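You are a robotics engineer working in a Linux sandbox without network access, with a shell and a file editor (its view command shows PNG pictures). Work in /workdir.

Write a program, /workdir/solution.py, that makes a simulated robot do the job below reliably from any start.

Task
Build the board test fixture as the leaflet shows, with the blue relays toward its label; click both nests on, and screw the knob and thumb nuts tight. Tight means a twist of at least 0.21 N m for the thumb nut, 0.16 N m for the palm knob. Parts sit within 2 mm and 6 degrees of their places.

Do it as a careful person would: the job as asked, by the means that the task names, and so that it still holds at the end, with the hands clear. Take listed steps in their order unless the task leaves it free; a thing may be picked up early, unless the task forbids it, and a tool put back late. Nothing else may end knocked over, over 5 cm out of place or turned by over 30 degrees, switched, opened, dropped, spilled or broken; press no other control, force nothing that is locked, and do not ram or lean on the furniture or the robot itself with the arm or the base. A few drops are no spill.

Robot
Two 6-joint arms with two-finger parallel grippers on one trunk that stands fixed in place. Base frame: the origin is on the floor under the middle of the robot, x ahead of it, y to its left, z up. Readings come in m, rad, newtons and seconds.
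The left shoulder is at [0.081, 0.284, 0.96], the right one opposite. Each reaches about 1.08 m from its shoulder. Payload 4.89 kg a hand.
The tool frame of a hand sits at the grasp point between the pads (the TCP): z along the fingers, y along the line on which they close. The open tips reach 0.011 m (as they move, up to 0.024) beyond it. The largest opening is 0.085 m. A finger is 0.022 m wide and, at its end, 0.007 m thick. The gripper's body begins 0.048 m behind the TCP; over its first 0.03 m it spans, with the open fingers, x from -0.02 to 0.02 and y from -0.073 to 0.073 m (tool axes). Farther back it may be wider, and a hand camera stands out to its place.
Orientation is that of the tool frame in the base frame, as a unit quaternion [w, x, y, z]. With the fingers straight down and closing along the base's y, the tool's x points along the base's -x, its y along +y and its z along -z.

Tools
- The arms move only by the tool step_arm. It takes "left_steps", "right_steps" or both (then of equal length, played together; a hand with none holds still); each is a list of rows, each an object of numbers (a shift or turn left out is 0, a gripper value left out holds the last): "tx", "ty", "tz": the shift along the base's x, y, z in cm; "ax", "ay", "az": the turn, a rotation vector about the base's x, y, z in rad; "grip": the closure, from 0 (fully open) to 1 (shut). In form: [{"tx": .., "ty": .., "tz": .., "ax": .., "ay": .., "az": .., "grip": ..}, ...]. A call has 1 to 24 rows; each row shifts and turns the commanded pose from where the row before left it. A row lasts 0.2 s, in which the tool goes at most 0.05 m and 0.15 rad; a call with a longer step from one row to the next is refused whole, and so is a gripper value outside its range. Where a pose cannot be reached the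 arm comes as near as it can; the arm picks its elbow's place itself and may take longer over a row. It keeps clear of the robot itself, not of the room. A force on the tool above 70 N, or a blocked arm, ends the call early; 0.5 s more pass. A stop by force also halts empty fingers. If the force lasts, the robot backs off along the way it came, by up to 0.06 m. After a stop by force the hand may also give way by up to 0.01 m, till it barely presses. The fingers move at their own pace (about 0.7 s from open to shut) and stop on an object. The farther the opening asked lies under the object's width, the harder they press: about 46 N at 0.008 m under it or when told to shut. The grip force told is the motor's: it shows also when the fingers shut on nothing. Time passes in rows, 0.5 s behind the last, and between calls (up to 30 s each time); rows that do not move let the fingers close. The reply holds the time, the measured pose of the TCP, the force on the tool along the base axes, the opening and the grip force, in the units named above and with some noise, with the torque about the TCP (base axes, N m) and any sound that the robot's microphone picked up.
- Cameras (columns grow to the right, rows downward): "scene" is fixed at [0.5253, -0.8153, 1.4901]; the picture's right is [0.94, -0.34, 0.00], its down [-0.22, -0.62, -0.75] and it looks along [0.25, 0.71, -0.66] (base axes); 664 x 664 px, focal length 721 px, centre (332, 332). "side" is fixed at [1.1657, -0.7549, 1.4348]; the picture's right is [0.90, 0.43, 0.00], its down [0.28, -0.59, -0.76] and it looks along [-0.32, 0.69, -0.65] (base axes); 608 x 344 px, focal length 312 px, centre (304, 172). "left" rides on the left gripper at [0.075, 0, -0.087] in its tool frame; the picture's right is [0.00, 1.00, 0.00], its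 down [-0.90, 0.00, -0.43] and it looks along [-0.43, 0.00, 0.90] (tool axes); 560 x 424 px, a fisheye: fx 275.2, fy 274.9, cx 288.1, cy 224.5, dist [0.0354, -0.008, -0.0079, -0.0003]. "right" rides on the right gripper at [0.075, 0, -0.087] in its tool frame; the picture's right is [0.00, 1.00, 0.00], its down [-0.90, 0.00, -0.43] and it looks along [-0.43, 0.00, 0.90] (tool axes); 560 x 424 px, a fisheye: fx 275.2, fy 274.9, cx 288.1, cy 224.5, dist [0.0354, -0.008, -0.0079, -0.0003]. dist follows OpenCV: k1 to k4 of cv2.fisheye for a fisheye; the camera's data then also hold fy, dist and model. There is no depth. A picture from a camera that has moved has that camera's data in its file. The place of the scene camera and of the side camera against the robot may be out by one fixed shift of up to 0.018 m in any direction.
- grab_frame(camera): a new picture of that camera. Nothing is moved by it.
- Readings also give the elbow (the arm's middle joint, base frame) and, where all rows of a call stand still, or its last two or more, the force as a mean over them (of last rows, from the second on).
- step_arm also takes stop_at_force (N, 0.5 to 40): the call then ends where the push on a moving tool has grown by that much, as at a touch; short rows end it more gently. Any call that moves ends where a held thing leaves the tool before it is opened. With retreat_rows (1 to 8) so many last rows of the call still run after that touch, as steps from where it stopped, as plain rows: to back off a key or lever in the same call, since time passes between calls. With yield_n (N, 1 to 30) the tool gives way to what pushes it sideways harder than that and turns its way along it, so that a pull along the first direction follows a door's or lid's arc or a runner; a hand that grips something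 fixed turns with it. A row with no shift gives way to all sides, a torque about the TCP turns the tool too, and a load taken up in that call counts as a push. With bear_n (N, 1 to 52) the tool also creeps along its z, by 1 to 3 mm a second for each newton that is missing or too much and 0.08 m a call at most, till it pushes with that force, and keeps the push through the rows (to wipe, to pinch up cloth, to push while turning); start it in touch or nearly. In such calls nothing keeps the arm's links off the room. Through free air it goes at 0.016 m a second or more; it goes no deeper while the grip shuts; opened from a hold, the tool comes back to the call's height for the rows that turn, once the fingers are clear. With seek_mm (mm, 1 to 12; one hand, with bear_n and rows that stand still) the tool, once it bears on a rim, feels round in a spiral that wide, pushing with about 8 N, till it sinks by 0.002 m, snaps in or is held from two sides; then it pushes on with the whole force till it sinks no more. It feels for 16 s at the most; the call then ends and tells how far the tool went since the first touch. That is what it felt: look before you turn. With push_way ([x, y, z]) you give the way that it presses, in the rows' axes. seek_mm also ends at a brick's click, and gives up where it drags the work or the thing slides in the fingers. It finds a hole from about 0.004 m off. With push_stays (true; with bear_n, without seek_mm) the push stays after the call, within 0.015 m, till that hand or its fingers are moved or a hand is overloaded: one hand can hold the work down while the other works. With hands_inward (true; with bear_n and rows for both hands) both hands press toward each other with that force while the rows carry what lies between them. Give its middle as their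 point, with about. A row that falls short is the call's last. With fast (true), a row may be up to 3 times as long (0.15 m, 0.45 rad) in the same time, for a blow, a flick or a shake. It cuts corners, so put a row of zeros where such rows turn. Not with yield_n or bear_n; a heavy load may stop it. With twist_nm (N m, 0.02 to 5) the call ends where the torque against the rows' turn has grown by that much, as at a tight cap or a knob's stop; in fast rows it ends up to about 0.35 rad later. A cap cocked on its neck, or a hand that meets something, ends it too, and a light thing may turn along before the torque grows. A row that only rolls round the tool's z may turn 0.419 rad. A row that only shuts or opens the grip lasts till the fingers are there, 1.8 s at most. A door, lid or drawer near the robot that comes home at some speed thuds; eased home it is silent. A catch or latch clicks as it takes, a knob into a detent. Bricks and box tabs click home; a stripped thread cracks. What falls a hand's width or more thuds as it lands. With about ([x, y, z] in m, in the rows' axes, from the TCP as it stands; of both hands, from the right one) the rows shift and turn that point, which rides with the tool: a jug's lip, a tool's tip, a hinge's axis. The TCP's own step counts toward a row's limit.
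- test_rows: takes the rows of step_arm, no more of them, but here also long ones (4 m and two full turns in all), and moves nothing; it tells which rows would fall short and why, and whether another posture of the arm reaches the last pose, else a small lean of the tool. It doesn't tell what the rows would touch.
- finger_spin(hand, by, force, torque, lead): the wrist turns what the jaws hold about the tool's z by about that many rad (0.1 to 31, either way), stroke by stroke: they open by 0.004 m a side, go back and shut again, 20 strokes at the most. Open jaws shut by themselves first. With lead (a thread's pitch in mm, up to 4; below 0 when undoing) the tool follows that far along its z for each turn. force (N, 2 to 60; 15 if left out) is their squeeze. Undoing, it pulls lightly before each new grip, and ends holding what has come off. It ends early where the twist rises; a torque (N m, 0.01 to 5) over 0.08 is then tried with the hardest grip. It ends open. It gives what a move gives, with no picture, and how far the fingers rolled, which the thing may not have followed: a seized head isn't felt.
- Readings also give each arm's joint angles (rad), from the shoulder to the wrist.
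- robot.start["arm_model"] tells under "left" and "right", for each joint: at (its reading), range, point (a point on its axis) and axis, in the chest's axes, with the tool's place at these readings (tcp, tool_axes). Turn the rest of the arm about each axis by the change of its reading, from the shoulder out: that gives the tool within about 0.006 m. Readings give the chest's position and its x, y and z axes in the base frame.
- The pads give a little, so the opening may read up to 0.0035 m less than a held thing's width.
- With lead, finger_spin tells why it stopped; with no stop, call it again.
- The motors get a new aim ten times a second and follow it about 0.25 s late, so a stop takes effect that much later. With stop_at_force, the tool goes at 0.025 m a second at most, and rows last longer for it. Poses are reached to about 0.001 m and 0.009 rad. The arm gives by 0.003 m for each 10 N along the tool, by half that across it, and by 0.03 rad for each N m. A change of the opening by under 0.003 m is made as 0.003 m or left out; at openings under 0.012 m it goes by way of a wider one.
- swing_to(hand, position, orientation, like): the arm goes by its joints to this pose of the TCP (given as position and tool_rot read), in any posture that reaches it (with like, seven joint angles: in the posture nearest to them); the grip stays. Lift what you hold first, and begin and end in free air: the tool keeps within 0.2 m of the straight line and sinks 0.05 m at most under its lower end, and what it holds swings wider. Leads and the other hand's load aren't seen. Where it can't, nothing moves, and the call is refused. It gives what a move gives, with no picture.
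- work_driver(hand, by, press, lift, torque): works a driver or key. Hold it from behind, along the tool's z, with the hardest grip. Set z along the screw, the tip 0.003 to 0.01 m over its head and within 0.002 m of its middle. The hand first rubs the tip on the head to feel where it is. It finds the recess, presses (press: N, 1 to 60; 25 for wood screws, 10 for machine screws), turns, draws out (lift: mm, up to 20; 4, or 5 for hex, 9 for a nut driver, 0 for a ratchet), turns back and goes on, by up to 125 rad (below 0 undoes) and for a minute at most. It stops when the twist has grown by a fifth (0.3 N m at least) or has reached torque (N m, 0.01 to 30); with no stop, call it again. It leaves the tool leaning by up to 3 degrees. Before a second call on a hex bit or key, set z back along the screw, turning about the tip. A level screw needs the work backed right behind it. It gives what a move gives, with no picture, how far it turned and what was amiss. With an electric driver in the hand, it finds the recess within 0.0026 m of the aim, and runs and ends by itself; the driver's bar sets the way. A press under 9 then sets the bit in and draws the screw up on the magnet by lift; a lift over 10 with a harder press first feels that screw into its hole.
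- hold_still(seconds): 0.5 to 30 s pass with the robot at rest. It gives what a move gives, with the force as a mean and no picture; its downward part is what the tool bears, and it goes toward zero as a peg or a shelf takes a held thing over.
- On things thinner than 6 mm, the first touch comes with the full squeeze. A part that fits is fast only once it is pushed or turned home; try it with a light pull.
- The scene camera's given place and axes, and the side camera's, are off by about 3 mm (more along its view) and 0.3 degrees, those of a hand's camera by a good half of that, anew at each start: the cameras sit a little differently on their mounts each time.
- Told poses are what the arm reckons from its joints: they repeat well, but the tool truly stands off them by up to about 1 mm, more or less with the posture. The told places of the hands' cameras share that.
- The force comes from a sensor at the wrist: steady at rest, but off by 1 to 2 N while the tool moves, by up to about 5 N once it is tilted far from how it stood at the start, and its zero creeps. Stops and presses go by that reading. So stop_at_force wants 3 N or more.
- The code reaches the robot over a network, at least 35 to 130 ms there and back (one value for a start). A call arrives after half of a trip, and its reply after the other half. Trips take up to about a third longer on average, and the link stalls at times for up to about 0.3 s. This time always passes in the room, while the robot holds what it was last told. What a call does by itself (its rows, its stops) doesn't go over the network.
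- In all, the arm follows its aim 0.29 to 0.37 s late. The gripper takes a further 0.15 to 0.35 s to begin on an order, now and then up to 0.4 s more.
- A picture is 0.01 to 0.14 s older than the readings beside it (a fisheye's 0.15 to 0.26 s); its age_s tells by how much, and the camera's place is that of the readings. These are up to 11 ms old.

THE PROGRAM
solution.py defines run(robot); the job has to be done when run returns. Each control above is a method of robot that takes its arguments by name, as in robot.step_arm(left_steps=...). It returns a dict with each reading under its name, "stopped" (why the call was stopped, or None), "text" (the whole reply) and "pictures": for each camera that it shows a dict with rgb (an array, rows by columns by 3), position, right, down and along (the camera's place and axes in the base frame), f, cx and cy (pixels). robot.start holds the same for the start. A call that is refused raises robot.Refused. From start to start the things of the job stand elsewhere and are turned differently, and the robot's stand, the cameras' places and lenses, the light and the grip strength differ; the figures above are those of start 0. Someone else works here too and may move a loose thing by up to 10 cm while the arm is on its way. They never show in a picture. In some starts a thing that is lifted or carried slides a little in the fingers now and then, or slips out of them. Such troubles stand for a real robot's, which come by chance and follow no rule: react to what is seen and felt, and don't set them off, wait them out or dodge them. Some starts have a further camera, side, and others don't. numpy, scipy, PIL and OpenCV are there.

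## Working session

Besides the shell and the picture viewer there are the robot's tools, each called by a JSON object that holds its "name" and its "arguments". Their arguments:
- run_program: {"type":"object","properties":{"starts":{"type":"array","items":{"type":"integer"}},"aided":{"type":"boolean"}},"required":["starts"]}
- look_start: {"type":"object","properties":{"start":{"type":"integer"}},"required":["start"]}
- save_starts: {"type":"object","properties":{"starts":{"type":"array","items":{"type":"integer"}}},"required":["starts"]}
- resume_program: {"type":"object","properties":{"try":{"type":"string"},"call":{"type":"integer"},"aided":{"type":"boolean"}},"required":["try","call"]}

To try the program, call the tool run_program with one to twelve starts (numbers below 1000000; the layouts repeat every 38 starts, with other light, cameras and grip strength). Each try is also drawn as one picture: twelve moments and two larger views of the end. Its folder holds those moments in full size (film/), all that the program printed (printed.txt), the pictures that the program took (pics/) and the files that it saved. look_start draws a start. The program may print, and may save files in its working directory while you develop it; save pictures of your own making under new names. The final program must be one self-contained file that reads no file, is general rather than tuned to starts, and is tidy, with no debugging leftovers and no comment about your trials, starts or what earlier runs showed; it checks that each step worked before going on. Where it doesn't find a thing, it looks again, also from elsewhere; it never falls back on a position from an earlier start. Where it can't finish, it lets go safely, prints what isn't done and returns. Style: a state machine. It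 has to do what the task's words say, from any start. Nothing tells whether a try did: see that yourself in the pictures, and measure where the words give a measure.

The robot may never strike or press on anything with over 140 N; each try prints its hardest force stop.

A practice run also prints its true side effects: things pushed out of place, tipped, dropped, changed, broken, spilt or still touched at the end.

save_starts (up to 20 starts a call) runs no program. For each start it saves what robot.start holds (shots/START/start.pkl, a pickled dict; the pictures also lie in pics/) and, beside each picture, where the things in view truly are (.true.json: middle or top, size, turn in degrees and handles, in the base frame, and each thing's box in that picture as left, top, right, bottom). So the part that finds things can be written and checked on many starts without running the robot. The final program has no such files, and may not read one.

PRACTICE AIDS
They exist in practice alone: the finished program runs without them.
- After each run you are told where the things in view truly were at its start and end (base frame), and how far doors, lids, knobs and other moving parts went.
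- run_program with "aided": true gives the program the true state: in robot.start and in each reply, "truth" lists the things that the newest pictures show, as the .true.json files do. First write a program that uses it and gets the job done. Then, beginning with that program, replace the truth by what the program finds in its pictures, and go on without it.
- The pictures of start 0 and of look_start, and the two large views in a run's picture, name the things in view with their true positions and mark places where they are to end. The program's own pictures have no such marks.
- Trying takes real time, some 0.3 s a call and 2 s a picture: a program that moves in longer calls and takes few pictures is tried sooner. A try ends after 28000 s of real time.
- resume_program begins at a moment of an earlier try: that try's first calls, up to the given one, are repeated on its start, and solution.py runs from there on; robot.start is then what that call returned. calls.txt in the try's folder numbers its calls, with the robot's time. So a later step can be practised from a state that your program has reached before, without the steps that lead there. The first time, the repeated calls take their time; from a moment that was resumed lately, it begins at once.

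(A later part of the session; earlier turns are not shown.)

```bash
cd /workdir; cat src/g_plan.py
```

```text
# ---------------------------------------------------------------- planning a grasp

# From roomy to tight: the gap between each open pad and the part, the margin round the hand in mm, and the cost.
ROOM = ((6 * MM, 4, 0), (4 * MM, 2, 0.4), (2.5 * MM, 1, 1.2), (1.5 * MM, 0, 3))
TILTS = np.array([0, 5, -5, 10, -10, 16, -16, 22, -22, 30, -30, 38, -38, 45, -45, 52, -52]) * DEG
STROKE_STEP = 0.14


@dataclass(eq=False)
class Goal:
    """Where a part is to go: onto a seat (in the base's axes), or onto the bench to be gripped anew."""
    pose: np.ndarray
    seat: np.ndarray = None
    cost: float = 0


@dataclass(eq=False)
class Plan:
    """How to move a part; hold is its pose in the tool's axes and pick the tool's pose when it shuts."""
    hand: str
    grip: Grip
    hold: np.ndarray
    pick: np.ndarray
    cost: float
    opening: float = OPEN
    goal: Goal = None
    release: float = OPEN
    taken: bool = False


def holding(grip, pose, tilt, sign=1):
    """The tool's pose on a grip of a part, coming from above and tilted about the line of closing."""
    closing = sign * pose[:3, :3] @ grip.axis
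    down = unit(closing * closing[2] - Z)
    square = frame(np.column_stack([np.cross(closing, down), closing, down]), apply(pose, grip.middle))
    return square @ turn(Y * tilt) @ shift(Z * (9 * MM - tip_length(grip.width)))


@lru_cache(32)
def jaw_sweep(width, opening):
    """The points of the hand, shut on a width and open, with a little added under all but the pads."""
    points = np.vstack([cloud(hand_shape(width)), cloud(hand_shape(opening))])
    return points + 3 * MM * Z * (points[:, 2:] < -0.015)


def lift_needed(space, grip, tool, opening, margin):
    """How far a tool must rise to clear what is round it."""
    return max(0, space.lift(apply(tool, jaw_sweep(grip.width, opening)), margin) + 1.5 * MM)


def too_deep(grip, hold):
    """How far the finger tips reach below the depth that a grip allows."""
    tips = np.array([(8, 0, 0), (-8, 0, 0), (11, 0, -3.4), (-11, 0, -3.4)]) * MM + Z * tip_length(grip.width)
    return max(0, grip.middle[2] - grip.depth - apply(inverse(hold), tips)[:, 2].min())


def gripped_higher(plan, tool, lift):
    """The plan with the pads slid up on the part, as they stand at a tool pose."""
    up = tool[2, :3] * (1, 0, 1)
    step = up * lift / (up @ up)
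    return replace(plan, hold=shift(-step) @ plan.hold, pick=plan.pick @ shift(step))


def total_cost(plan):
    """A plan's cost and, until the part is taken, that of the share of its grip's faces that the pads miss."""
    x, _, z = (apply(plan.hold, plan.grip.face) - Z * tip_length(plan.grip.width)).T / MM
    cover = 1 if plan.taken else np.mean((z < -0.9) & (np.abs(x) < 10) & (np.abs(x) + 0.88 * z < 6.5))
    return plan.cost + 3 * (1 - cover) if cover > 0.33 else np.inf


def possible_picks(part, hand):
    kind, pose = part.kind, part.pose
    if kind.symmetry == ROUND:
        pose = pose @ turn(Z * np.arctan2(pose[2, 1], pose[2, 0]))
    signs = (1, -1) if kind.symmetry == 1 else (1,)
    cants = (0,) if kind.symmetry == ROUND else np.arange(-12, 13, 4) * DEG
    for end, spin, grip, sign in itertools.product(kind.ends(pose), kind.spins(), kind.grips, signs):
        if abs((end @ spin)[2, :3] @ grip.axis) < (0.45 if kind.symmetry == ROUND else 0.8):
            for tilt, cant in itertools.product(TILTS, cants):
                tool, tips = holding(grip, end @ spin, tilt, sign), Z * (tip_length(grip.width) - grip.depth)
                yield Plan(hand, grip, inverse(tool) @ end @ spin, tool @ shift(tips) @ turn(X * cant) @ shift(-tips),
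                           45 * abs(cant) + 40 * abs(grip.middle[0]) + 0.5 * (grip is not kind.grips[0]))


def cleared_pick(space, shape, plan):
    """The best opening and depth with which to take a part, provided that the rest of it is not in the way."""
    options, least = [], too_deep(plan.grip, plan.hold) * ((plan.pick @ plan.hold)[2, 2] > 0.8)
    for spare, margin, cost in ROOM:
        opening = plan.grip.width + 2 * spare
        lift = max(least, lift_needed(space, plan.grip, plan.pick, opening, margin))
        options.append(replace(gripped_higher(plan, plan.pick, lift), opening=opening, cost=plan.cost + cost))
    plan = min(options, key=total_cost)
    fingers = apply(inverse(plan.hold), cloud(hand_shape(plan.grip.width + 2 * MM)))
    fingers = fingers[np.linalg.norm(fingers - shape.middle, axis=1) < shape.radius]
    return replace(plan, cost=np.inf) if any(solid.contains(fingers).any() for solid in shape.solids) else plan


def place_lifts(space, plan, goal):
    tool = goal.pose @ inverse(plan.hold)
    return [lift_needed(space, plan.grip, tool, plan.grip.width + 2 * spare, margin) for spare, margin, _ in ROOM]


def cleared_place(kind, plan, goal, lifts):
    """The best way to fit the hand in at a goal: by letting go early or, before the pick, by gripping higher."""
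    options, drop = [], (15 * plan.taken if goal.seat is None else kind.drop + 1.5 * plan.taken) * MM
    for (spare, _, cost), lift in zip(ROOM, lifts):
        placed = replace(plan, goal=goal, release=plan.grip.width + 2 * spare)
        for early in {min(lift, drop), 0}:
            if not plan.taken or lift == early:
                higher = gripped_higher(placed, goal.pose @ inverse(plan.hold), lift - early)
                options.append(replace(higher, cost=plan.cost + cost + 400 * early))
    return min(options, key=total_cost, default=replace(plan, cost=np.inf))


def cheapest(space, kind, plans, goals):
    """The best pairing of one hand's picks with goals, or None; clearances are worked out only as needed."""
    def strain(tools, height):
        return np.maximum(space.strain(plans[0].hand, tools), space.strain(plans[0].hand, raised(tools, height)))

    if plans and not plans[0].taken:
        strains = strain(np.array([plan.pick for plan in plans]), 0.035)
        plans = [replace(plan, cost=plan.cost + cost) for plan, cost in zip(plans, strains) if cost < np.inf]
    if not plans or not goals:
        return None
    places = np.array([goal.pose for goal in goals]) @ inverse(np.array([plan.hold for plan in plans]))[:, None]
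    placing = 1.5 * strain(places, (kind.lead_in + 6) * MM) + [goal.cost for goal in goals]
    bounds = placing + [[plan.cost] for plan in plans]
    chosen, least, picks, lifts = None, 999, {}, {}
    for i, k in zip(*np.unravel_index(np.argsort(bounds, None), bounds.shape)):
        if bounds[i, k] > least - 0.1:
            break
        if i not in picks:
            plan = plans[i] if plans[i].taken else cleared_pick(space, kind.shape, plans[i])
            picks[i] = plan, total_cost(plan), (plan.hold.round(4) + 0).tobytes()
        plan, cost, hold = picks[i]
        if cost + placing[i, k] < least - 0.1:
            if (hold, k) not in lifts:
                lifts[hold, k] = place_lifts(space, plan, goals[k])
            plan = cleared_place(kind, replace(plan, cost=plan.cost + placing[i, k]), goals[k], lifts[hold, k])
            if total_cost(plan) < least and (plan.taken or lift_needed(space, plan.grip, plan.pick, plan.opening, 0) < 0.7 * MM):
                chosen, least = plan, total_cost(plan)
    return chosen


def seat_goals(world, kind):
    return [Goal(world.base.pose @ seat @ spin, seat @ spin) for seat in world.free_seats(kind) for spin in kind.spins()]


def bench_goals(world, space, kind, near):
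    """Poses on a free place within both hands' reach, by preference upright or with the top toward the robot."""
    spots = apply(world.leaflet, grid(np.arange(-0.5, 0.5, 0.01), np.arange(-0.39, -0.1, 0.01), [0]))
    crowding = sum(space.under(spots, round(kind.shape.radius / MM) + margin) > BENCH + MM for margin in (10, 35, 60))
    remoteness = np.max([np.linalg.norm(spots - ARM_AXIS[hand], axis=1) for hand in HANDS], 0)
    spot = spots[np.argmin(crowding ** 2 + 15 * np.maximum(remoteness, 0.78) + np.linalg.norm(spots - near, axis=1))]
    goals = []
    for tip in [0 * X, 180 * X, *(angle * axis for angle in (50, 88) for axis in (X, -X, Y, -Y))]:
        rest = turn(tip * DEG) @ shift(-kind.shape.middle)
        rest = raised(rest, -apply(rest, kind.shape.corners)[:, 2].min())
        cost = abs(tip.sum()) / 4 + 300 * apply(rest, cloud(kind.shape))[:, 2].mean()
        poses = [shift(spot) @ turn(Z * yaw * DEG) @ rest for yaw in range(0, 360, 30)]
        goals += [Goal(pose, cost=cost + 5 * max(pose[:2, 2] @ unit(spot[:2]), -0.5)) for pose in poses]
    return goals


def plan_move(world, part, shunned, to_seat=True):
    """The best plan to take a part to a seat or to a free place; picks like the shunned ones come last."""
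    space = Space(world, part)
    goals = seat_goals(world, part.kind) if to_seat else bench_goals(world, space, part.kind, part.middle)
    options = []
    for hand in HANDS:
        plans = list(possible_picks(part, hand))
        for plan, pick in itertools.product(plans, shunned):
            plan.cost += 2 * (np.abs((plan.pick - pick) * (1, 1, 1, 15)).max() < 0.3)
        options.append(cheapest(space, part.kind, plans, goals))
    return min(filter(None, options), key=total_cost, default=None)


def ways_out(world, part):
    """Level shifts that a part is free to make, each with the room that it would then have, the roomiest first."""
    points, others, ways = apply(part.pose, cloud(part.kind.shape)), world.bodies(part), []
    sunk = np.minimum(distance_to(others, points), 0) - 1.5 * MM
    space = Space(world, part)
    for heading in np.arange(0, 360, 20) * DEG:
        steps = np.arange(1, 11)[:, None] * 4 * MM * turn(Z * heading)[:3, 0]
        free = list(itertools.takewhile(lambda step: (distance_to(others, points + step) > sunk).all(), steps))
        if len(free) > 1 and world.on_bench(part.middle + 2 * free[-1]):
            walls = [space.under(part.middle + free[-1], margin) - points[:, 2].min() for margin in (10, 20, 30, 40, 55)]
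            ways.append((0.1 * len(free) - np.sqrt(ramp(np.array(walls), 0, 0.06)).sum(), free[-1]))
    return ranked(ways)


def plan_drag(world, part, shunned):
    """A hand, a pose of its shut fingers on top of a part, and the shift by which to draw it into the open."""
    without, including, ways, options = Space(world, part), Space(world), ways_out(world, part)[:8], []
    outline = cloud(hand_shape(0), 3 * MM)
    outline = np.vstack([outline[outline[:, 2] > 0.012], cloud(hand_shape(0), 9 * MM)])
    leans = [0 * X, *(turn(Z * way)[:3, 0] * lean for lean, way in grid((15, 32, 50), range(0, 360, 45)) * DEG)]
    turns = np.array([tool_pose((0, 0, 0), heading * DEG, lean) for heading in range(0, 360, 30) for lean in leans])
    turns = turns @ shift(-Z * tip_length(0))
    for offset in grid(*[np.linspace(-1, 1, 5) * (0.3 * part.kind.shape.radius + 8 * MM)] * 2, [0]):
        tools = shift(part.middle + offset) @ turns
        points = apply(tools, outline)
        depths = including.under(points, 0) - points[..., 2]
        touch, contact = depths.max(1), points[np.arange(len(tools)), depths.argmax(1)]
        room = touch - without.lift(points, 1)
        tools[:, 2, 3] += touch
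        costs = (2 * np.linalg.norm((contact - part.middle)[:, :2], axis=1) / part.kind.shape.radius + ramp(room, 0.01, 0)
                 + 200 * (contact[:, 2] - points[..., 2].min(1))
                 + sum(np.abs((tools - tried) * (1, 1, 1, 15)).max((1, 2)) < 0.5 for tried in shunned))
        for hand in HANDS:
            cost = np.where(room > 2 * MM, costs + 0.3 * without.strain(hand, tools), np.inf)
            for k, (merit, way) in itertools.product(np.argsort(cost)[:min(6, np.isfinite(cost).sum())], ways):
                course = np.array([shift(way * share) for share in np.linspace(0.15, 1, 6)]) @ tools[k]
                if without.lift(apply(course, outline), 0).max() < -2 * MM:
                    options.append((merit - cost[k] - 0.1 * without.strain(hand, course[-1]), hand, tools[k], way))
    return best(option for option in options if np.isfinite(option[0]))[1:]


def plan_stroke(world, kind, seat):
    """A hand and the longest run of its tool poses that turn a seated knob or nut clockwise, leaning if it must."""
    grip, seated, space, options = kind.grips[0], world.base.pose @ seat, Space(world), []
    for hand, tilt in itertools.product(HANDS, TILTS[:11]):
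        tool = holding(grip, seated, tilt)
        tool = raised(tool, too_deep(grip, inverse(tool) @ seated))
        tools = seated @ np.array([turn(-Z * angle) for angle in np.arange(0, 13, STROKE_STEP)]) @ inverse(seated) @ tool
        free = (np.isfinite(space.strain(hand, tools) + space.strain(hand, raised(tools, 0.03)))
                & (space.lift(apply(tools, cloud(hand_shape(grip.width + 9 * MM))), 2) < -MM))
        run = max(np.split(np.arange(len(free)), np.flatnonzero(~free)), key=len)[1:]
        if len(run) > 4:
            options.append((len(run) / (1 + 6 * abs(tilt)) - space.strain(hand, tools[run]).mean(), hand, tools[run]))
    if not options:
        raise Setback(f"no way to turn the {kind.name}")
    return best(options)[1:]
```

```bash
cd /workdir; sed -n 1,260p src/h_job.py
```

```text
# ---------------------------------------------------------------- the job

# Where the hands first look for the leaflet: x, y and heading of the left hand, then of the right.
LOOKOUTS = (((0.5, 0.28, 0), (0.55, -0.5, -0.3)), ((0.66, 0.17, -0.3), (0.7, -0.2, 0)),
            ((0.6, 0.25, 0.4), (0.62, -0.38, -0.7)), ((0.5, 0.1, 0), (0.45, -0.3, -0.2)))
CLOSE_UPS = ((0.025, 0.04, 0.085), (0.025, -0.04, 0.085))
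ROUND_ABOUT = ((0.03, 0.07, 0.15), (0.03, -0.07, 0.15), (0.1, 0, 0.13), (-0.01, 0, 0.12))
MOST_SETBACKS, MOST_SETBACKS_IN_ALL = 16, 90
THREAD_PITCH = 1.1 * MM
TWIST_RESERVE = 0.17


class Setback(Exception):
    """A step did not work as planned."""


class Job:
    """A state machine: each state does one step, checks it, and returns the next state."""

    def __init__(self, robot):
        self.arms, self.world = Arms(robot), World()
        self.hand = self.kind = self.part = self.plan = self.seat = self.last_seen = None
        self.holding = self.shaken = self.lost = self.finished = False
        self.views, self.shunned, self.unsearched = [], [], []
        self.free_thread = self.setbacks = self.setbacks_in_all = 0

    def run(self):
        state = self.find_bench
        while state:
            try:
                state = state()
            except Exception as trouble:
                print(f"{state.__name__}: {trouble}")
                self.setbacks, self.setbacks_in_all = self.setbacks + 1, self.setbacks_in_all + 1
                state = self.recover if self.patience() > -4 else None
        missing = [kind.name for kind in STEPS for _ in self.world.free_seats(kind)]
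        print("The fixture is built." if self.finished else "Not done: " + ", ".join([*missing, "tightening the nuts"]))

    def patience(self):
        return min(MOST_SETBACKS - self.setbacks, MOST_SETBACKS_IN_ALL - self.setbacks_in_all)

    # ------------------------------------------------------------ states: finding

    def find_bench(self):
        for lookout in LOOKOUTS:
            self.arms.play({hand: self.arms.path(hand, [tool_pose((x, y, 1.06), heading) @ turn(-0.4 * Y)] * 3)
                            for hand, (x, y, heading) in zip(HANDS, lookout)})
            self.views += [self.arms.look(hand) for hand in HANDS]
            if len(self.views) > 2:
                self.world.leaflet = find_leaflet(self.views)
                if match(LEAFLET, self.world.leaflet, self.views) > 0.38:
                    return self.survey
        return None

    def survey(self):
        world = self.world
        for spot in self.bench_spots(5, 2):
            self.views += self.peek(spot, (0.02, 0, 0.21))
        views = [self.arms.develop(view.hand, view.picture, view.tool, view.width) for view in self.views]
        world.leaflet = fit(LEAFLET, world.leaflet, views, LEVEL, 15 * MM)
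        world.scenery = [(LEAFLET, world.leaflet), *find_cartons(views, world.leaflet)]
        world.update(views, KINDS.values())
        return self.choose

    def choose(self):
        """Picks the next part, first of all one that has fallen on the fixture."""
        world, kind = self.world, self.world.due
        if kind is not self.kind:
            self.kind, self.shunned, self.unsearched, self.setbacks = kind, [], [], 0
        if self.patience() <= 0:
            return self.withdraw
        if self.lost:
            return self.follow
        if not world.base or kind and not world.all(kind):
            return self.search
        if not kind:
            return self.tighten
        self.part = max(world.all(kind), key=lambda part: (min(part.score, CERTAIN) + 0.1 * world.on_fixture(part)
                                                           - 0.06 * self.failures(part)))
        return self.audit if self.shaken and not world.on_fixture(self.part) else self.study

    def follow(self):
        """Looks round the place where a part went missing."""
        self.lost = False
        self.scan([(self.last_seen, offset) for offset in ROUND_ABOUT], lambda: not self.world.lacks(self.kind))
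        return self.choose

    def search(self):
        """Looks over all the bench, outward from where a part last went missing, and then again from lower down."""
        world = self.world
        if not self.unsearched:
            start = self.bench_spots(1, 1)[0] if self.last_seen is None else self.last_seen
            for spots, offset in ((self.bench_spots(5, 2), (0.05, 0.03, 0.19)), (self.bench_spots(9, 4), (0.03, 0, 0.11))):
                self.unsearched += [(spot, offset) for spot in sorted(spots, key=lambda spot: np.linalg.norm(spot - start))]
        if self.scan(self.unsearched, lambda: world.base and (self.holding or not self.kind or world.all(self.kind))):
            return self.carry if self.holding else self.choose
        self.setbacks += MOST_SETBACKS // 3
        raise Setback("nothing found")

    def study(self):
        """Looks closely at the chosen part and its neighbours, and plans how to move it."""
        world, kind, spot = self.world, self.kind, self.part.middle
        draft = plan_move(world, self.part, self.shunned)
        world.forget(self.part)
        world.update(self.close_ups(spot, [draft.hand] if draft else HANDS), [kind], spot)
        part = min(world.all(kind), key=lambda part: np.linalg.norm(part.middle - spot), default=None)
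        if not world.base or not part or np.linalg.norm(part.middle - spot) > 0.025:
            self.setbacks += 0.5
            self.last_seen, self.lost = spot, self.part.score > CERTAIN and world.lacks(kind)
            return self.choose
        self.part, seat = part, world.seat_under(part)
        if seat is not None and part.score > CERTAIN:
            return self.fasten(seat, (inverse(world.base.pose @ seat) @ part.pose)[2, 3])
        by_way_of_bench = self.shaken and kind.long
        self.shaken = world.on_fixture(part)
        self.plan = (not by_way_of_bench and plan_move(world, part, self.shunned)
                     or plan_move(world, part, self.shunned, to_seat=False))
        return self.grasp if self.plan and self.failures(part) % 3 < 2 else self.drag

    # ------------------------------------------------------------ states: moving a part

    def grasp(self):
        plan, part, arms = self.plan, self.part, self.arms
        shape, others = part.kind.shape, self.world.bodies(part)
        self.shunned.append(plan.pick)
        arms.jaws(plan.hand, plan.opening)
        self.travel(plan.hand, raised(plan.pick, 0.035))
        views, own = [*self.views, self.look()], part.pose[:3, :3]
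        spin = 0.01 if part.kind.symmetry == ROUND else 3
        pose = fit(shape, part.pose, views, leeway((2, 2, 1), (0.3, 0.3, spin), own), 3 * MM, others)
        pose = fit(shape, pose, views[-1:], leeway((0.4, 0.4, 0.05), (0.01, 0.01, 0.01)), 2 * MM, others)
        if match(shape, pose, views[-1:], others) < 0.4 * part.score:
            self.last_seen = part.middle
            raise Setback(f"the {part.kind.name} has moved")
        pick = pose @ inverse(part.pose) @ plan.pick
        self.go(raised(pick, 0.03), pick, stride=0.01, stop_at_force=6)
        self.expect_at(pick, 3.5 * MM)
        arms.jaws(plan.hand, plan.grip.width - 10 * MM)
        if abs(arms.width(plan.hand) - plan.grip.width) > 3.5 * MM:
            raise Setback(f"the fingers missed the {part.kind.name}")
        plan.hold = shift((inverse(arms.tool(plan.hand)) @ pick)[:3, 3] * (1, 0, 1)) @ plan.hold
        self.world.forget(part)
        self.holding = True
        if self.go(raised(arms.aim[plan.hand], 0.03), stride=0.01, stop_at_force=12):
            self.holding = False
            self.world.things.append(part)
            raise Setback(f"the {part.kind.name} is stuck")
        return self.carry if plan.goal.seat is not None else self.set_down

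    def drag(self):
        """Draws a part that cannot be gripped toward the open, under the tips of the shut fingers."""
        hand, *course = plan_drag(self.world, self.part, self.shunned)
        self.shunned.append(course[0] if hand else shift(self.part.middle))
        if not hand:
            raise Setback(f"no way to get at the {self.kind.name}")
        tool, way = course
        self.arms.jaws(hand, 0)
        self.travel(hand, raised(tool, 8 * MM))
        self.lower(2 * MM, 4)
        pressed = raised(self.arms.tool(hand), -1.8 * MM)
        self.go(shift(0.05 * way) @ pressed, shift(way) @ pressed, stride=5 * MM, stop_at_force=16)
        self.rise()
        self.part.pose = shift(way / 2) @ self.part.pose
        self.setbacks += 0.5
        return self.choose

    def carry(self):
        """Brings the part beside its seat, to see the fixture as it now stands, and then over it."""
        world, kind = self.world, self.kind
        if not world.base:
            return self.search
        if not self.aim_at(seat_goals(world, kind)):
            return self.set_down
        hover = self.over_goal((kind.lead_in + 15) * MM)
        inward = np.sign(hover[:3, 1] @ (ARM_AXIS[self.hand] - hover[:3, 3])) or 1
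        self.cross(self.hand, hover @ shift(Y * inward * (0.7 * kind.shape.radius + 0.015)))
        self.views = [self.look()]
        if not self.track_base(self.views, 7 * MM):
            return self.search
        self.travel(self.hand, self.over_goal((kind.lead_in + 5) * MM))
        self.views.append(self.look())
        return self.insert if self.track_base(self.views, 2.5 * MM) else self.search

    def insert(self):
        """Lowers the part onto its seat, and feels for the seat if it stops too high."""
        kind, rest = self.kind, self.kind.rest * MM
        highest = max(rest, min(place_lifts(Space(self.world), self.plan, self.plan.goal))) + 2.2 * MM
        self.go(self.over_goal((kind.lead_in + 2) * MM))
        for _ in range(3):
            if not self.lower(self.height_over_goal() - rest, 5 if kind.twist else 8):
                raise Setback(f"the {kind.name} met no seat")
            if self.height_over_goal() < highest:
                return self.push_home if kind.clicks else self.release
            self.arms.bear(self.hand, 12, seek_mm=3.5)
            self.expect_held()
            if kind.drop > 5:
                highest = max(highest, (kind.lead_in - 8) * MM)
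        raise Setback(f"the {kind.name} does not go in")

    def push_home(self):
        for force in (18, 28, 36):
            if not self.has_clicked():
                self.arms.bear(self.hand, force)
        return self.release

    def release(self):
        height = self.height_over_goal()
        self.let_go(Z)
        self.world.things.append(self.part)
        return self.fasten(self.plan.goal.seat, height)

    def set_down(self):
        """Stands the held part on a free place of the bench."""
        part, near = self.part, self.plan.goal.pose[:3, 3]
        self.cross(self.hand, self.arms.aim[self.hand])
        self.look()
        if not self.aim_at(bench_goals(self.world, Space(self.world), part.kind, near)):
            raise Setback(f"no place for the {part.kind.name}")
        self.travel(self.hand, self.over_goal(10 * MM))
        self.lower(10 * MM, 4)
        self.let_go(-self.arms.aim[self.hand][:3, 2])
        part.pose = self.plan.goal.pose
        self.world.things.append(part)
        self.setbacks += 0.5
        return self.choose

    # ------------------------------------------------------------ states: fastening

    def fasten(self, seat, height):
        """Chooses the state that follows once a part stands at some height over its seat."""
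        self.seat, self.free_thread = seat, height - 1.2 * MM
        self.part.pose = self.world.base.pose @ seat
        if self.kind.clicks and not self.has_clicked():
            return self.press_on
        return self.screw if self.kind.twist else self.check

    def press_on(self):
        """Presses a nest's rim down with the finger tips until it clicks."""
        plan = plan_move(self.world, self.part, [])
        if not plan:
            raise Setback("no way to press on the nest")
        self.arms.jaws(plan.hand, plan.grip.width - 11 * MM)
        self.travel(plan.hand, raised(plan.pick, 0.025))
        self.lower(0.015, 8)
        for force in (25, 40, 52):
            self.arms.bear(self.hand, force)
            if self.has_clicked():
                self.rise()
                return self.check
        raise Setback("the nest does not click")

    def screw(self):
        """Spins a knob or nut down its free thread with a light grip; the nuts are tightened once both are on."""
        kind, angle = self.kind, 2 * np.pi * self.free_thread / THREAD_PITCH
        stroke = self.reach_for(kind, self.seat)
        pace = 3 if stroke[0, 2, 2] < -0.999 else 1
        while angle > 0.5:
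            poses = stroke[:int(angle / STROKE_STEP) + 1:pace]
```

```bash
cd /workdir; sed -n 261,510p src/h_job.py; cat dev/harness.py dev/lib.py dev/lg.py dev/ed.py dev/calls.py; cat solution.py; cat dev/build.py
```

```text
            self.pinch(kind, 3.3 * MM)
            stopped = self.arms.play({self.hand: [*poses[1:], poses[-1]]}, fast=pace > 1, twist_nm=0.25)
            self.wind_back(kind, poses[:self.nearest(poses) + 1], fast=pace > 1)
            angle -= angle if stopped else (len(poses) - 1) * pace * STROKE_STEP
        if len(kind.places) == 1:
            self.turn_tight(kind, stroke)
        self.rise()
        return self.check

    def check(self):
        """Looks whether the part sits in its place."""
        self.world.forget(self.part)
        self.world.assemble([*self.world.fitted, (self.kind, self.seat)])
        self.confirm(self.kind, self.seat, [self.look()])
        return self.choose

    def audit(self):
        """Looks whether a mishap has knocked anything out of its seat, as long as no plate holds it there."""
        world = self.world
        if world.fitted and not any(kind.long for kind, _ in world.fitted):
            views = self.close_ups(world.base.middle, HANDS, ROUND_ABOUT[:3])
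            if not self.track_base(views, 7 * MM):
                return self.search
            for kind, seat in world.fitted:
                self.confirm(kind, seat, views)
        self.shaken = False
        return self.choose

    def tighten(self):
        """Tightens one nut, the other, and the first once more."""
        for kind, seat in self.world.fitted[-1:] + self.world.fitted[-2:]:
            self.turn_tight(kind, self.reach_for(kind, seat))
            self.rise()
        self.finished = True
        return self.withdraw

    # ------------------------------------------------------------ states: troubles and the end

    def recover(self):
        """Backs the hand off upward, and has a part that it still holds put down."""
        self.shaken = True
        if self.hand and not self.holding and self.arms.reading[self.hand + "_grasp_force"] > 5:
            self.arms.jaws(self.hand, self.arms.width(self.hand) + 8 * MM)
        if self.hand:
            self.cross(self.hand, raised(self.arms.aim[self.hand], 0.02))
        if not self.world.scenery:
            return self.find_bench
        return self.set_down if self.holding else self.choose

    def withdraw(self):
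        self.cross(self.hand, PARKED[self.hand])
        return None

    # ------------------------------------------------------------ moves

    def go(self, *goals, **options):
        stopped = self.arms.move(self.hand, *goals, **options)
        self.expect_held()
        return stopped

    def expect_held(self):
        """Notices a lost part and notes where to look for it."""
        slipped = "left the tool" in (self.arms.reading["stopped"] or "")
        if self.holding and (slipped or self.arms.width(self.hand) < self.plan.grip.width - 5 * MM):
            self.holding, self.lost, self.unsearched = False, True, []
            self.last_seen = np.r_[self.arms.tool(self.hand)[:2, 3], BENCH + 0.02]
            self.shunned.pop()
            raise Setback(f"the {self.part.kind.name} slipped out")

    def expect_at(self, tool, tolerance=6 * MM):
        off = gap(tool, self.arms.tool(self.hand))
        if np.linalg.norm(off[:3]) > tolerance or np.linalg.norm(off[3:]) > 3 * DEG:
            raise Setback(f"the {self.hand} hand was held up")

    def cross(self, hand, goal):
        """Takes a hand over everything to above a pose, with the other hand out of its way."""
        if hand != self.hand and goal is not PARKED[hand]:
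            self.cross(OTHER[hand], PARKED[OTHER[hand]])
        self.hand = hand
        bodies = [(hand_shape(round(self.arms.width(hand), 2)), frame()), *self.load()]
        outline = np.vstack([apply(pose, cloud(shape, 0.02)) for shape, pose in bodies])
        route = Space(self.world).route(hand, self.arms.aim[hand], goal, outline)
        for leg in route[:1], route[1:]:
            if np.abs(gap(self.arms.aim[hand], leg[-1])).max() > 2 * MM:
                self.go(*leg)
                self.expect_at(leg[-1])

    def travel(self, hand, goal):
        self.cross(hand, goal)
        if np.abs(gap(self.arms.aim[hand], goal)[:3]).max() > MM:
            self.go(goal, stride=0.02, stop_at_force=8)
            self.expect_at(goal)

    def lower(self, distance, force):
        """Goes straight down, a little farther than needed, and tells whether the tool met something."""
        return self.go(raised(self.arms.aim[self.hand], -distance - 9 * MM), stride=3 * MM, stop_at_force=force)

    def rise(self, way=Z):
        self.go(within_reach(self.hand, shift(0.03 * way) @ self.arms.aim[self.hand]), stride=0.01)

    def let_go(self, way):
        self.arms.jaws(self.hand, self.plan.release)
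        self.holding = False
        self.rise(way)

    def aim_at(self, goals):
        """Chooses among goals for the part as it now lies in the hand."""
        plan = cheapest(Space(self.world), self.part.kind, [replace(self.plan, cost=0, taken=True)], goals)
        self.plan = plan or self.plan
        return plan

    def over_goal(self, height):
        goal = self.plan.goal
        if goal.seat is not None:
            goal.pose = self.world.base.pose @ goal.seat
        return raised(goal.pose, height) @ inverse(self.plan.hold)

    def height_over_goal(self):
        return self.arms.tool(self.hand)[2, 3] - self.over_goal(0)[2, 3]

    def has_clicked(self):
        return self.arms.clicks > sum(kind.clicks for kind, _ in self.world.fitted)

    # ------------------------------------------------------------ turning

    def reach_for(self, kind, seat):
        """Sets the open fingers round a knob or nut and returns the stroke with which they can turn it."""
        base = self.world.base.pose
        hand, stroke = plan_stroke(self.world, kind, seat)
        self.arms.jaws(hand, kind.grips[0].width + 9 * MM)
        self.travel(hand, raised(stroke[0], 0.03))
        if not self.track_base([self.look()], 3 * MM):
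            raise Setback("the fixture has moved")
        stroke = self.world.base.pose @ inverse(base) @ stroke
        self.go(raised(stroke[0], 0.025), stroke[0], stride=0.01, stop_at_force=6)
        self.expect_at(stroke[0], 2.5 * MM)
        return stroke

    def pinch(self, kind, squeeze):
        self.arms.jaws(self.hand, kind.grips[0].width - squeeze)
        if self.arms.width(self.hand) < kind.grips[0].width - 4.5 * MM:
            raise Setback(f"the fingers missed the {kind.name}")

    def wind_back(self, kind, poses, **options):
        self.arms.jaws(self.hand, kind.grips[0].width + 9 * MM)
        self.arms.play({self.hand: [*poses[-2::-1], poses[0]]}, **options)
        if np.abs(gap(poses[0], self.arms.tool(self.hand))[:3]).max() > MM:
            self.go(poses[0])
        self.expect_at(poses[0], 2.5 * MM)

    def nearest(self, poses):
        """Which pose of a stroke the hand has got to, by the roll of its wrist."""
        roll = Posture(self.hand, self.arms.tool(self.hand)).roll
        return np.abs(Posture(self.hand, np.array(poses)).roll - roll).argmin()

    def turn_tight(self, kind, stroke):
        """Turns on, in small steps wherever the thread resists, until the wrist feels the twist at rest."""
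        arms, hand, patience = self.arms, self.hand, 6
        fine = [nudged(a, gap(a, b) * share) for a, b in zip(stroke, stroke[1:]) for share in (0, 0.5)]
        for _ in range(int(60 / (len(stroke) * STROKE_STEP)) + 1):
            idle, at = arms.torque(hand)[2], 0
            self.pinch(kind, 10 * MM)
            while at < len(fine) - 2:
                if patience:
                    stopped, at = arms.play({hand: [fine[at + 1]] * 2}), at + 1
                else:
                    run = fine[at + 2:at + 21:2]
                    stopped = arms.play({hand: run + run[-1:]}, twist_nm=0.15)
                    at = self.nearest(fine) if stopped else at + 2 * len(run)
                felt = arms.torque(hand)[2] - idle
                if felt >= kind.twist + TWIST_RESERVE:
                    arms.jaws(hand, kind.grips[0].width + 9 * MM)
                    return
                patience = 9 if stopped or abs(felt) > 0.2 else max(patience - 1, 0)
            self.wind_back(kind, stroke[:-1])
        raise Setback(f"the {kind.name} does not tighten")

    # ------------------------------------------------------------ looks

    def load(self):
        return [(self.part.kind.shape, self.plan.hold)] if self.holding else []

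    def look(self):
        """Takes a picture, and sees in it how a held part lies in the fingers."""
        view = self.arms.look(self.hand, self.load())
        if self.holding:
            self.plan.hold = seen_in_hand(self.part.kind, self.plan.hold, view, self.world.bodies())
        return view

    def peek(self, target, offset, hands=HANDS, earlier=()):
        """A list with the view of a target, or an empty one if no hand gets a view of it."""
        found = Space(self.world).viewpoint([self.hand] if self.holding else hands, target, offset, earlier)
        if not found:
            return []
        if not self.holding and self.arms.width(found[0]) < OPEN - MM:
            self.cross(found[0], self.arms.aim[found[0]])
            self.arms.jaws(found[0], OPEN)
        self.cross(*found)
        return [self.look()]

    def close_ups(self, spot, hands, offsets=CLOSE_UPS):
        self.views = []
        for offset in offsets:
            self.views += self.peek(spot, offset, hands, self.views)
        return self.views

    def scan(self, stations, found):
        """Works off a list of places to look at until what is missing is found, and tells whether it was."""
        views = []
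        while stations:
            views = views[-2:] + self.peek(*stations.pop(0), earlier=views[-2:])
            self.world.update(views, [self.kind] * (not self.holding))
            if found():
                return True
        return False

    def confirm(self, kind, seat, views):
        """Looks closer at a fitted part that views leave in doubt, and counts it as loose if it is not in its seat."""
        world, spot = self.world, apply(self.world.base.pose @ seat, kind.shape.middle)
        if not world.sits(kind, seat, views, 0.42):
            views = self.close_ups(spot, HANDS)
            if not self.track_base(views, 3 * MM) or not world.sits(kind, seat, views, 0.33):
                world.assemble([done for done in world.fitted if done[1] is not seat])
                self.last_seen, self.lost, self.unsearched = spot, True, []
                raise Setback(f"the {kind.name} is not in its place")

    def track_base(self, views, search):
        """Refits the fixture; forgets it if it is no longer there."""
        base = self.world.base
        shape, others = base.kind.shape, self.world.bodies(base)
        base.pose = fit(shape, aligned(base.pose, Z, Z), views, leeway((5, 5, 1), (0.2, 0.2, 2)), search, others)
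        if match(shape, base.pose, views, others) < 0.4:
            self.world.forget(base)
        return self.world.base

    def bench_spots(self, columns, rows):
        """Points that cover the bench, in a zigzag from left to right."""
        across, back = (np.arange(columns) + 0.5) / columns * 1.1 - 0.55, (np.arange(rows) + 0.5) / rows * 0.48 - 0.46
        return [apply(self.world.leaflet, np.array([x, y, 0])) for k, x in enumerate(across) for y in back[::(-1) ** k]]

    def failures(self, part):
        return sum(np.linalg.norm((pick[:3, 3] - part.middle)[:2]) < 0.015 for pick in self.shunned)


def run(robot):
    Job(robot).run()
"""Logs states; used by dev solution.py and for offline replay."""
import lib,time,traceback
from lib import *
from rec import Rec,read
def lean(t): return np.arccos(np.clip(-t[2,2],-1,1))/DEG
def short(p): return f"{p.hand[0]} c{total_cost(p):.1f} lean{lean(p.pick):.0f}/{lean(p.goal.pose@inverse(p.hold)):.0f} g{(p.opening-p.grip.width)*500:.0f}/{(p.release-p.grip.width)*500:.0f}{' RELAY' if p.goal.seat is None else ''}" if p else 'NONE'
def r1(v): return np.round(v,1).tolist()
OPT={}
STATES='find_bench survey choose search study drag grasp carry insert push_home release set_down press_on screw check audit follow tighten recover withdraw'.split()
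def snap(J,R,name):
    W=J.world;A=J.arms;P=J.plan
    th=lambda t:t and (t.kind.name,t.pose,t.score,t.sharpness)
    d=dict(n=R.n,state=name,leaflet=W.leaflet,cartons=[b[0].solids[0].rings for b in W.scenery[1:]],things=[th(t) for t in W.things],fitted=[(k.name,p) for k,p in W.fitted],
      part=th(J.part),kind=J.kind and J.kind.name,plan=P and (P.hand,P.grip.__dict__,P.hold,P.pick,P.cost,P.opening,P.goal.__dict__,P.release),
      arms={k:v for k,v in A.__dict__.items() if k not in('robot','reading','told_mounts') and not callable(v)},tm={h:[np.median(v,0)]*5 if v else [] for h,v in A.told_mounts.items()},
      job={k:v for k,v in J.__dict__.items() if k not in('arms','world','kind','part','plan','views') and not callable(v)},views=[getattr(v,'n',0) for v in J.views])
    with open('snaps.pkl','ab') as f: pickle.dump(d,f)
def snaps(run,start):
    from rec import folder
    f=open(folder(run,start)+'/snaps.pkl','rb');L=[]
    while True:
        try: L.append(pickle.load(f))
        except EOFError: return L
def restore(J,d):
    W=J.world;K={k.name:k for k in KINDS.values()};W.leaflet=d['leaflet']
    W.scenery=[(LEAFLET,W.leaflet)]+[(Shape([Solid(r/MM,'card')]),W.leaflet) for r in d['cartons']]
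    W.things=[Thing(K[t[0]],*t[1:]) for t in d['things']]
    if d['fitted']:
        W.assemble([(K[k],p) for k,p in d['fitted']])
    J.kind=K.get(d['kind']);t=d['part']
    J.part=t and next((x for x in W.things if np.array_equal(x.pose,t[1])),Thing(K[t[0]],*t[1:]))
    if d['plan']:
        p=d['plan'];g=Grip.__new__(Grip);g.__dict__=p[1];J.plan=Plan(p[0],g,*p[2:6],Goal(**p[6]),p[7])
    J.arms.__dict__.update(d['arms']);J.arms.told_mounts=d['tm'];J.__dict__.update(d['job'])
def at_call(run,start,n,state=None,out=sys.stdout):
    """A Job as it stood at the last state that began at or before call n, on the recorded replies."""
    d=[d for d in snaps(run,start) if d['n']<=n and state in(None,d['state'])][-1]
    R=Replay(run,start,9999);J=make(R,out);restore(J,d);R.n=d['n']
    J.arms.reading=[r for c,k,r in R.L[:R.n+1] if c!='grab_frame'][-1]
    def view(i,load=()):
        keep=R.n,J.arms.reading;R.n=i-1;J.arms.reading=[r for c,k,r in R.L[:i] if c!='grab_frame'][-1]
        v=J.arms.look(R.L[i][1]['camera'],load);R.n,J.arms.reading=keep;return v
    J.view=view;J.pics=lambda a,b:[i for i in range(a,min(b+1,len(R.L))) if R.L[i][0]=='grab_frame']
    J.views=[view(i) for i in d['views'][-3:] if i];J.state=d['state']
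    return J
def make(R,out):
    J=Job(R);t0=time.process_time();T0=time.time()
    def log(*a): print(f'[{R.n}]',*a,file=out,flush=True)
    J.log=log
    def vs(k,pose):
        T=[t for t in getattr(R,'truth',[]) if t['name'].split()[-1]==k.name.split()[-1] and (k.name.split()[-1]!='plate' or t['name']==k.name)];m=apply(pose,k.shape.middle)
        if not T: return ''
        t=min(T,key=lambda t:np.linalg.norm(m-t['centre']));d=(m-t['centre'])*1e3;tilt=np.arccos(np.clip(pose[2,2],-1,1))/DEG
        if k.reversible and abs(180-tilt-t['tilt'])<abs(tilt-t['tilt']): tilt=180-tilt
        return ('ERR' if np.abs(d).max()>2.5 or abs(tilt-t['tilt'])>4 else 'err')+f"({d[0]:.0f},{d[1]:.0f},{d[2]:.0f};{tilt:.0f}/{t['tilt']})"
    def wrap(name):
        f=getattr(J,name)
        def g():
            J.state=name
            if isinstance(R,Rec): snap(J,R,name)
            try: n=f()
            except Setback as e: log(name,'SETBACK',e,(J.arms.reading['stopped'] or '')[:90]);raise
            except Exception as e: log(name,'CRASH',traceback.format_exc()[-700:]);raise
            x=''
            if name=='survey': x=[(t.kind.name.split()[-1],round(float(t.score),2)) for t in J.world.things if t.score<CERTAIN],len(J.world.things),J.world.leaflet[:2,3]
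            if name=='study': x=f'{J.kind.name} {r1(J.part.middle*1e3)} up{J.part.pose[2,2]:.2f} s{J.part.score:.2f} {short(J.plan) if n.__name__=="grasp" else ""} {vs(J.part.kind,J.part.pose)} cpu{time.process_time()-t0:.0f} t{J.arms.reading["time"]:.0f} real{(time.time()-T0)/60:.0f}'
            if name=='choose' and J.kind and J.kind.name==OPT.get('stop'): n=J.withdraw
            if name=='study' and OPT.get('quick') and J.kind.twist: lib.THREAD_PITCH=.012;J.turn_tight=lambda k,s:J.arms.jaws(J.hand,.04)
            if name=='choose' and OPT.get('quick') and not J.kind: n=J.withdraw
            if name in('insert','push_home'): x=f'h{J.height_over_goal()*1e3:.1f} clicks{J.arms.clicks}'
            if x or name in('search','follow','audit','recover','set_down','press_on','drag','withdraw'): log(name,'>',n and n.__name__,x,[(r1(t.middle*1e3),round(float(t.score),2)) for t in J.world.all(J.kind) if t.sharpness<1100 or t.score<.65] if name in('search','follow') else '')
            return n
        g.__name__=name;setattr(J,name,g)
    for s in STATES:
        if hasattr(J,s): wrap(s)
    def after(obj,name,fn):
        f=getattr(obj,name)
        def g(*a,**k):
            b=J.world.base and J.world.base.pose
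            r=f(*a,**k);fn(r,b,*a,**k);return r
        setattr(obj,name,g)
    after(J,'track_base',lambda r,b,*a:log('  base',r and r1(mm(gap(b,r.pose))),match.last))
    after(J.arms,'bear',lambda r,b,h,f,**k:log('  SEEK' if k else '  bear',f,J.plan and r1(mm(gap(J.over_goal(0),J.arms.tool(h)))),J.arms.reading.get('heard')))
    after(J,'lower',lambda r,b,*a:log('  lower',bool(r),J.plan and r1(mm(gap(J.over_goal(0),J.arms.tool(J.hand))))))
    def sat(r,b,k,seat,V,least):
        W=J.world;O=[(BASE,b),*((d.shape,b@p) for d,p in W.fitted if p is not seat)]
        log('  sits' if r and least>.4 else '  SITS',bool(r),k.name,len(V),round(match(k.shape,b@seat,V,O),2),'empty',[round(float(match(k.shape,b@p,V,W.bodies())),2) for p in W.free_seats(k)],vs(k,b@seat))
    after(J.world,'sits',sat)
    after(J,'turn_tight',lambda r,b,k,s:log('  tight',k.name,f'lean{lean(s[0]):.0f} n{len(s)} t{J.arms.reading["time"]:.0f} real{(time.time()-T0)/60:.0f}'))
    after(J.arms,'call',lambda r,b,*a,**k:(J.arms.reading.get('heard') not in(None,'snap') and log('  HEARD',J.arms.reading.get('heard')),[log('  SHORT',J.state,v) for x,v in J.arms.reading.items() if 'out of reach' in x]))
    after(J.arms,'look',lambda r,*a:setattr(r,'n',R.n))
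    if not hasattr(lib,'_sih'): lib._sih=lib.seen_in_hand
    lib.seen_in_hand=lib._sih
    after(lib,'seen_in_hand',lambda r,b,k,h,v,o:log('  hold',r1(mm(gap(h,r))),round(match(k.shape,v.tool@r,[v],o),2),vs(k,v.tool@r)))
    return J
def run(robot):
    J=make(Rec(robot),open('log.txt','w'))
    if 'resume' in OPT:
        run,start,n=OPT['resume'];d=[d for d in snaps(run,start) if d['n']==n][0];restore(J,d);J.find_bench=getattr(J,d['state']);J.setbacks=0
    if 'drop' in OPT: sabotage(J,np.random.default_rng(int(robot.start['left_position'][0]*1e4)))
    J.run()
def sabotage(J,rng):
    """Dev only: opens the jaws somewhere on a carry, to practise picking dropped parts up."""
    play=J.arms.play;seen={}
    def f(paths,**k):
        key=len(J.world.fitted);h=J.hand
        if J.state=='carry' and J.holding:
            if key not in seen: seen[key]=rng.random()<OPT['drop'].get(J.kind.name,OPT['drop'].get('*',0))
            P=paths[h];far=np.linalg.norm((P[-1]-J.arms.aim[h])[:2,3])
            if seen[key] and far>.015 and (rng.random()<.75 or np.linalg.norm((P[-1]-J.over_goal(0))[:2,3])<.005):
                seen[key]=False;cut=min(rng.integers(1,len(P)-1)+2,24);rows=[J.arms._row(h,p,1) for p in P[:cut]]
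                rows[max(len(rows)-3,0)]['grip']=max(0,1-(J.plan.grip.width+.012)/OPEN)
                J.arms.call('step_arm',**{h+'_steps':rows});J.log('  DROP',J.kind.name,r1(J.arms.tool(h)[:3,3]*1e3))
                return J.arms.jaws(h,J.plan.grip.width-.01)
        return play(paths,**k)
    J.arms.play=f
class End(BaseException): pass
class Replay:
    class Refused(Exception): pass
    def __init__(s,run,start,upto): s.L=read(run,start);s.start=s.L[0][2];s.n=0;s.upto=min(upto,len(s.L)-1)
    def __getattr__(s,name):
        def call(**k):
            if s.n>=s.upto: raise End
            s.n+=1
            if s.L[s.n][0]!=name: print('diverged at',s.n);raise End
            s.truth=s.L[s.n][2].get('truth') or [];return s.L[s.n][2]
        return call
def replay(run,start,upto,out=None):
    J=make(Replay(run,start,upto),out or open('/dev/null','w'))
    try: J.run()
    except End: pass
    return J
import glob,pickle,json,time,sys
for _f in sorted(glob.glob('/workdir/src/*.py')): exec(compile(open(_f).read(),_f,'exec'))
np.set_printoptions(precision=2,suppress=True,linewidth=170)
def told(p): return frame(Rotation.from_matrix(np.c_[p['right'],p['down'],p['along']]).as_matrix(),p['position'])
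def truth(i):
    T={}
    for c in ['scene','left','right','side']:
        for t in json.load(open(f'/workdir/shots/{i%38}/pics/000_{c}.true.json'))['things']: T[(t['name'],tuple(t['centre']))]=t
    return list(T.values())
def overlay(view,bodies,size=420,others=None,pad=8,box=None,hand=True,text=''):
    pts=[]
    for k,(s,p) in enumerate(bodies):
        idx,pa,w=seen_edges(view,s,p,(others if others is not None else bodies[:k]+bodies[k+1:]))
        pts.append(np.c_[view.project(apply(p,s.points[idx])),w])
    pts=np.vstack(pts) if pts else np.zeros((0,3))
    if box is None:
        c=np.clip(view.project(apply(bodies[0][1],bodies[0][0].corners)),0,view.size)
        lo,hi=c.min(0)-pad,c.max(0)+pad;m=(lo+hi)/2;r=(hi-lo).max()/2;box=(*(m-r),*(m+r))
    sc=size/(box[2]-box[0])
    im=cv2.warpAffine(view.rgb,np.array([[sc,0,-sc*box[0]],[0,sc,-sc*box[1]]]),(size,int(round(sc*(box[3]-box[1])))),flags=cv2.INTER_CUBIC)
    for x,y,w in pts: cv2.circle(im,(int((x-box[0])*sc*8),int((y-box[1])*sc*8)),8 if sc>1.5 else 4,(255,0,255) if w==1 else (0,255,255),-1,cv2.LINE_AA,3)
    cv2.putText(im,text,(4,14),0,.45,(255,255,0),1)
    return im
def save(ims,cols=4,f='/workdir/v/a.png'):
    ims=list(ims);H=max(i.shape[0] for i in ims);W=max(i.shape[1] for i in ims)
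    ims=[np.pad(i,((0,H-i.shape[0]),(0,W-i.shape[1]),(0,0))) for i in ims]
    while len(ims)%cols: ims.append(ims[0]*0)
    cv2.imwrite(f,np.vstack([np.hstack(ims[i:i+cols]) for i in range(0,len(ims),cols)])[...,::-1])
def pics(run,start='*'):
    from rec import read
    out=[];last=None
    for i,(n,k,r) in enumerate(read(run,start)):
        if n=='grab_frame': h=k['camera'];out.append((i,h,r['pictures'][h],last))
        else: last=r
    return out
def mounts(P):
    M={}
    for h in HANDS:
        O=[]
        for i,g,p,r in [x for x in P if x[1]==h and x[3][h+'_gripper_width']>.084][:5]:
            v=View(h,p,told(p)@inverse(MOUNT),MOUNT,r[h+'_gripper_width'])
            O.append((inverse(v.tool)@fit(*v.riders[0],[v],leeway((3,3,3),(.01,.01,.01)),6*MM))[:3,3])
        M[h]=shift(-np.median(O,0))@MOUNT if O else MOUNT
    return M
def views(run,start='*',sel=None):
    P=pics(run,start);M=mounts(P);V=[]
    C={h:np.median([View(h,p,told(p)@inverse(MOUNT),MOUNT,r[h+'_gripper_width']).cast for i,g,p,r in [x for x in P if x[1]==h][:8]]or[np.ones(3)],0) for h in HANDS}
    for i,h,p,r in P:
        if sel is None or i in sel:
            v=View(h,p,told(p)@inverse(MOUNT),M[h],r[h+'_gripper_width'],C[h]);v.n=i;v.hand=h;V.append(v)
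    return V
def at(x,y,yaw,z=BENCH): return shift((x,y,z))@turn(Z*yaw*DEG)
def mm(g): return np.r_[g[:3]*1e3,g[3:]/DEG]
"""Condensed log: only what is unusual."""
import sys,glob,re,ast
import os;N=int(os.environ.get('N',30))
for a in sys.argv[1:]:
  run,st=(a.split(':')+['*'])[:2]
  for d in sorted(glob.glob(f'/workdir/runs/{int(run):03d}_start{st}')):
    n=int(d.split('start')[-1]);print('==',n,'layout',n%38);L=open(d+'/log.txt').read().splitlines();cur=None;out=[]
    for l in L:
        show=True;v=re.findall(r'\[(-?\d+\.\d+(?:, -?\d+\.\d+){5})\]',l);v=v and [abs(float(x)) for x in v[0].split(',')]
        if 'study > grasp' in l:
            cur=l;show=float(re.search(r' c(\d+\.\d)',l)[1])>4 or 'RELAY' in l or 'ERR' in l or 'up1.00' not in l or float(re.search(r' s(\d\.\d+)',l)[1])<.68
        elif '  hold' in l: show=max(v[:3])>1.5 or max(v[3:])>3 or 'ERR' in l
        elif '  base' in l: show=not v or max(v[:3])>2.2 or v[5]>1
        elif '  lower' in l: show='False' in l
        elif 'insert >' in l or 'push_home >' in l or '  bear' in l or ('  sits' in l and 'ERR' not in l) or 'slipped' in l and 'DROP' in ''.join(out[-2:]) or 'HEARD thud' in l or 'recover >' in l: show=False
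        elif 'survey' in l: show='([], 21' not in l
        if show:
            if cur and cur!=l: out.append(cur)
            cur=None;out.append(l)
    last=[l for l in L if 'real' in l][-1:]
    out=[re.sub(r' cpu\d+ t\d+ real\d+|study > |np.float64|stopped in row|; the commanded.*','',l)[:140] for l in out]
    print('\n'.join(out if len(out)<N else out[:N-6]+['...']+out[-4:]),'|',last and last[0][-24:])
import glob
def sub(a,b,n=1):
    fs=[f for f in sorted(glob.glob('/workdir/src/*.py')) if a in open(f).read()]
    c=sum(open(f).read().count(a) for f in fs)
    if c!=n: print('!!! COUNT',c,repr(a[:70]));return
    for f in fs: s=open(f).read();open(f,'w').write(s.replace(a,b))
def fn(name,new):
    """Replaces a function or method by name."""
    import ast
    hits=[]
    for f in sorted(glob.glob('/workdir/src/*.py')):
        s=open(f).read();T=ast.parse(s)
        for top in T.body:
            for n in [top]+(top.body if isinstance(top,ast.ClassDef) else []):
                if isinstance(n,(ast.FunctionDef,ast.ClassDef)) and name in(n.name,f'{top.name}.{n.name}'): hits.append((f,s,n))
    if len(hits)!=1: print('!!! HITS',len(hits),name);return
    f,s,n=hits[0];L=s.split('\n');a=min([n.lineno]+[d.lineno for d in n.decorator_list])-1
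    L[a:n.end_lineno+(0 if new else 1 if n.col_offset else 2)]=new.strip('\n').split('\n') if new else []
    open(f,'w').write('\n'.join(L))
import sys;sys.path.insert(0,'/workdir/dev')
import numpy as np
from rec import read
run,st=(sys.argv[1].split(':')+['*'])[:2]
L=read(run,st)
for i in range(int(sys.argv[2]),min(len(L),int(sys.argv[3])+1)):
    n,k,r=L[i]
    if n=='grab_frame': print(i,'pic',k['camera']);continue
    for h in [h for h in ('left','right') if h+'_steps' in k or k.get('hand')==h]:
        S=k.get(h+'_steps',[]);tot=np.round([sum(s.get(a,0) for s in S)*10 for a in('tx','ty','tz')],1)
        print(i,n if n!='step_arm' else '',h[0],len(S),tot.tolist() if S and 'tx' in S[0] else '',{a:(round(b,3) if isinstance(b,float) else b) for a,b in k.items() if '_steps' not in a and a!='hand'} or '',[round((1-s['grip'])*85.2,1) for s in S if 'grip' in s] or '',r['time'],r[h+'_position'],'w',r[h+'_gripper_width'],r[h+'_grasp_force'],r[h+'_wrist_force'],r[h+'_wrist_torque'],(r['stopped'] or '')[:75],{x[:50]:str(r[x])[:200] for x in r if x not in L[0][2] and 'allow' not in x and 'mean' not in x and 'stopped in' not in x} or '')
import os, sys
sys.path.insert(0, '/workdir/dev')
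from harness import run, OPT
OPT['drop'] = {'presser pin': 0.8, 'palm knob': 0.6, 'thumb nut': 0.5}
OPT['quick'] = True
import glob
open('/workdir/solution.py','w').write(''.join(open(f).read() for f in sorted(glob.glob('/workdir/src/*.py'))))
```

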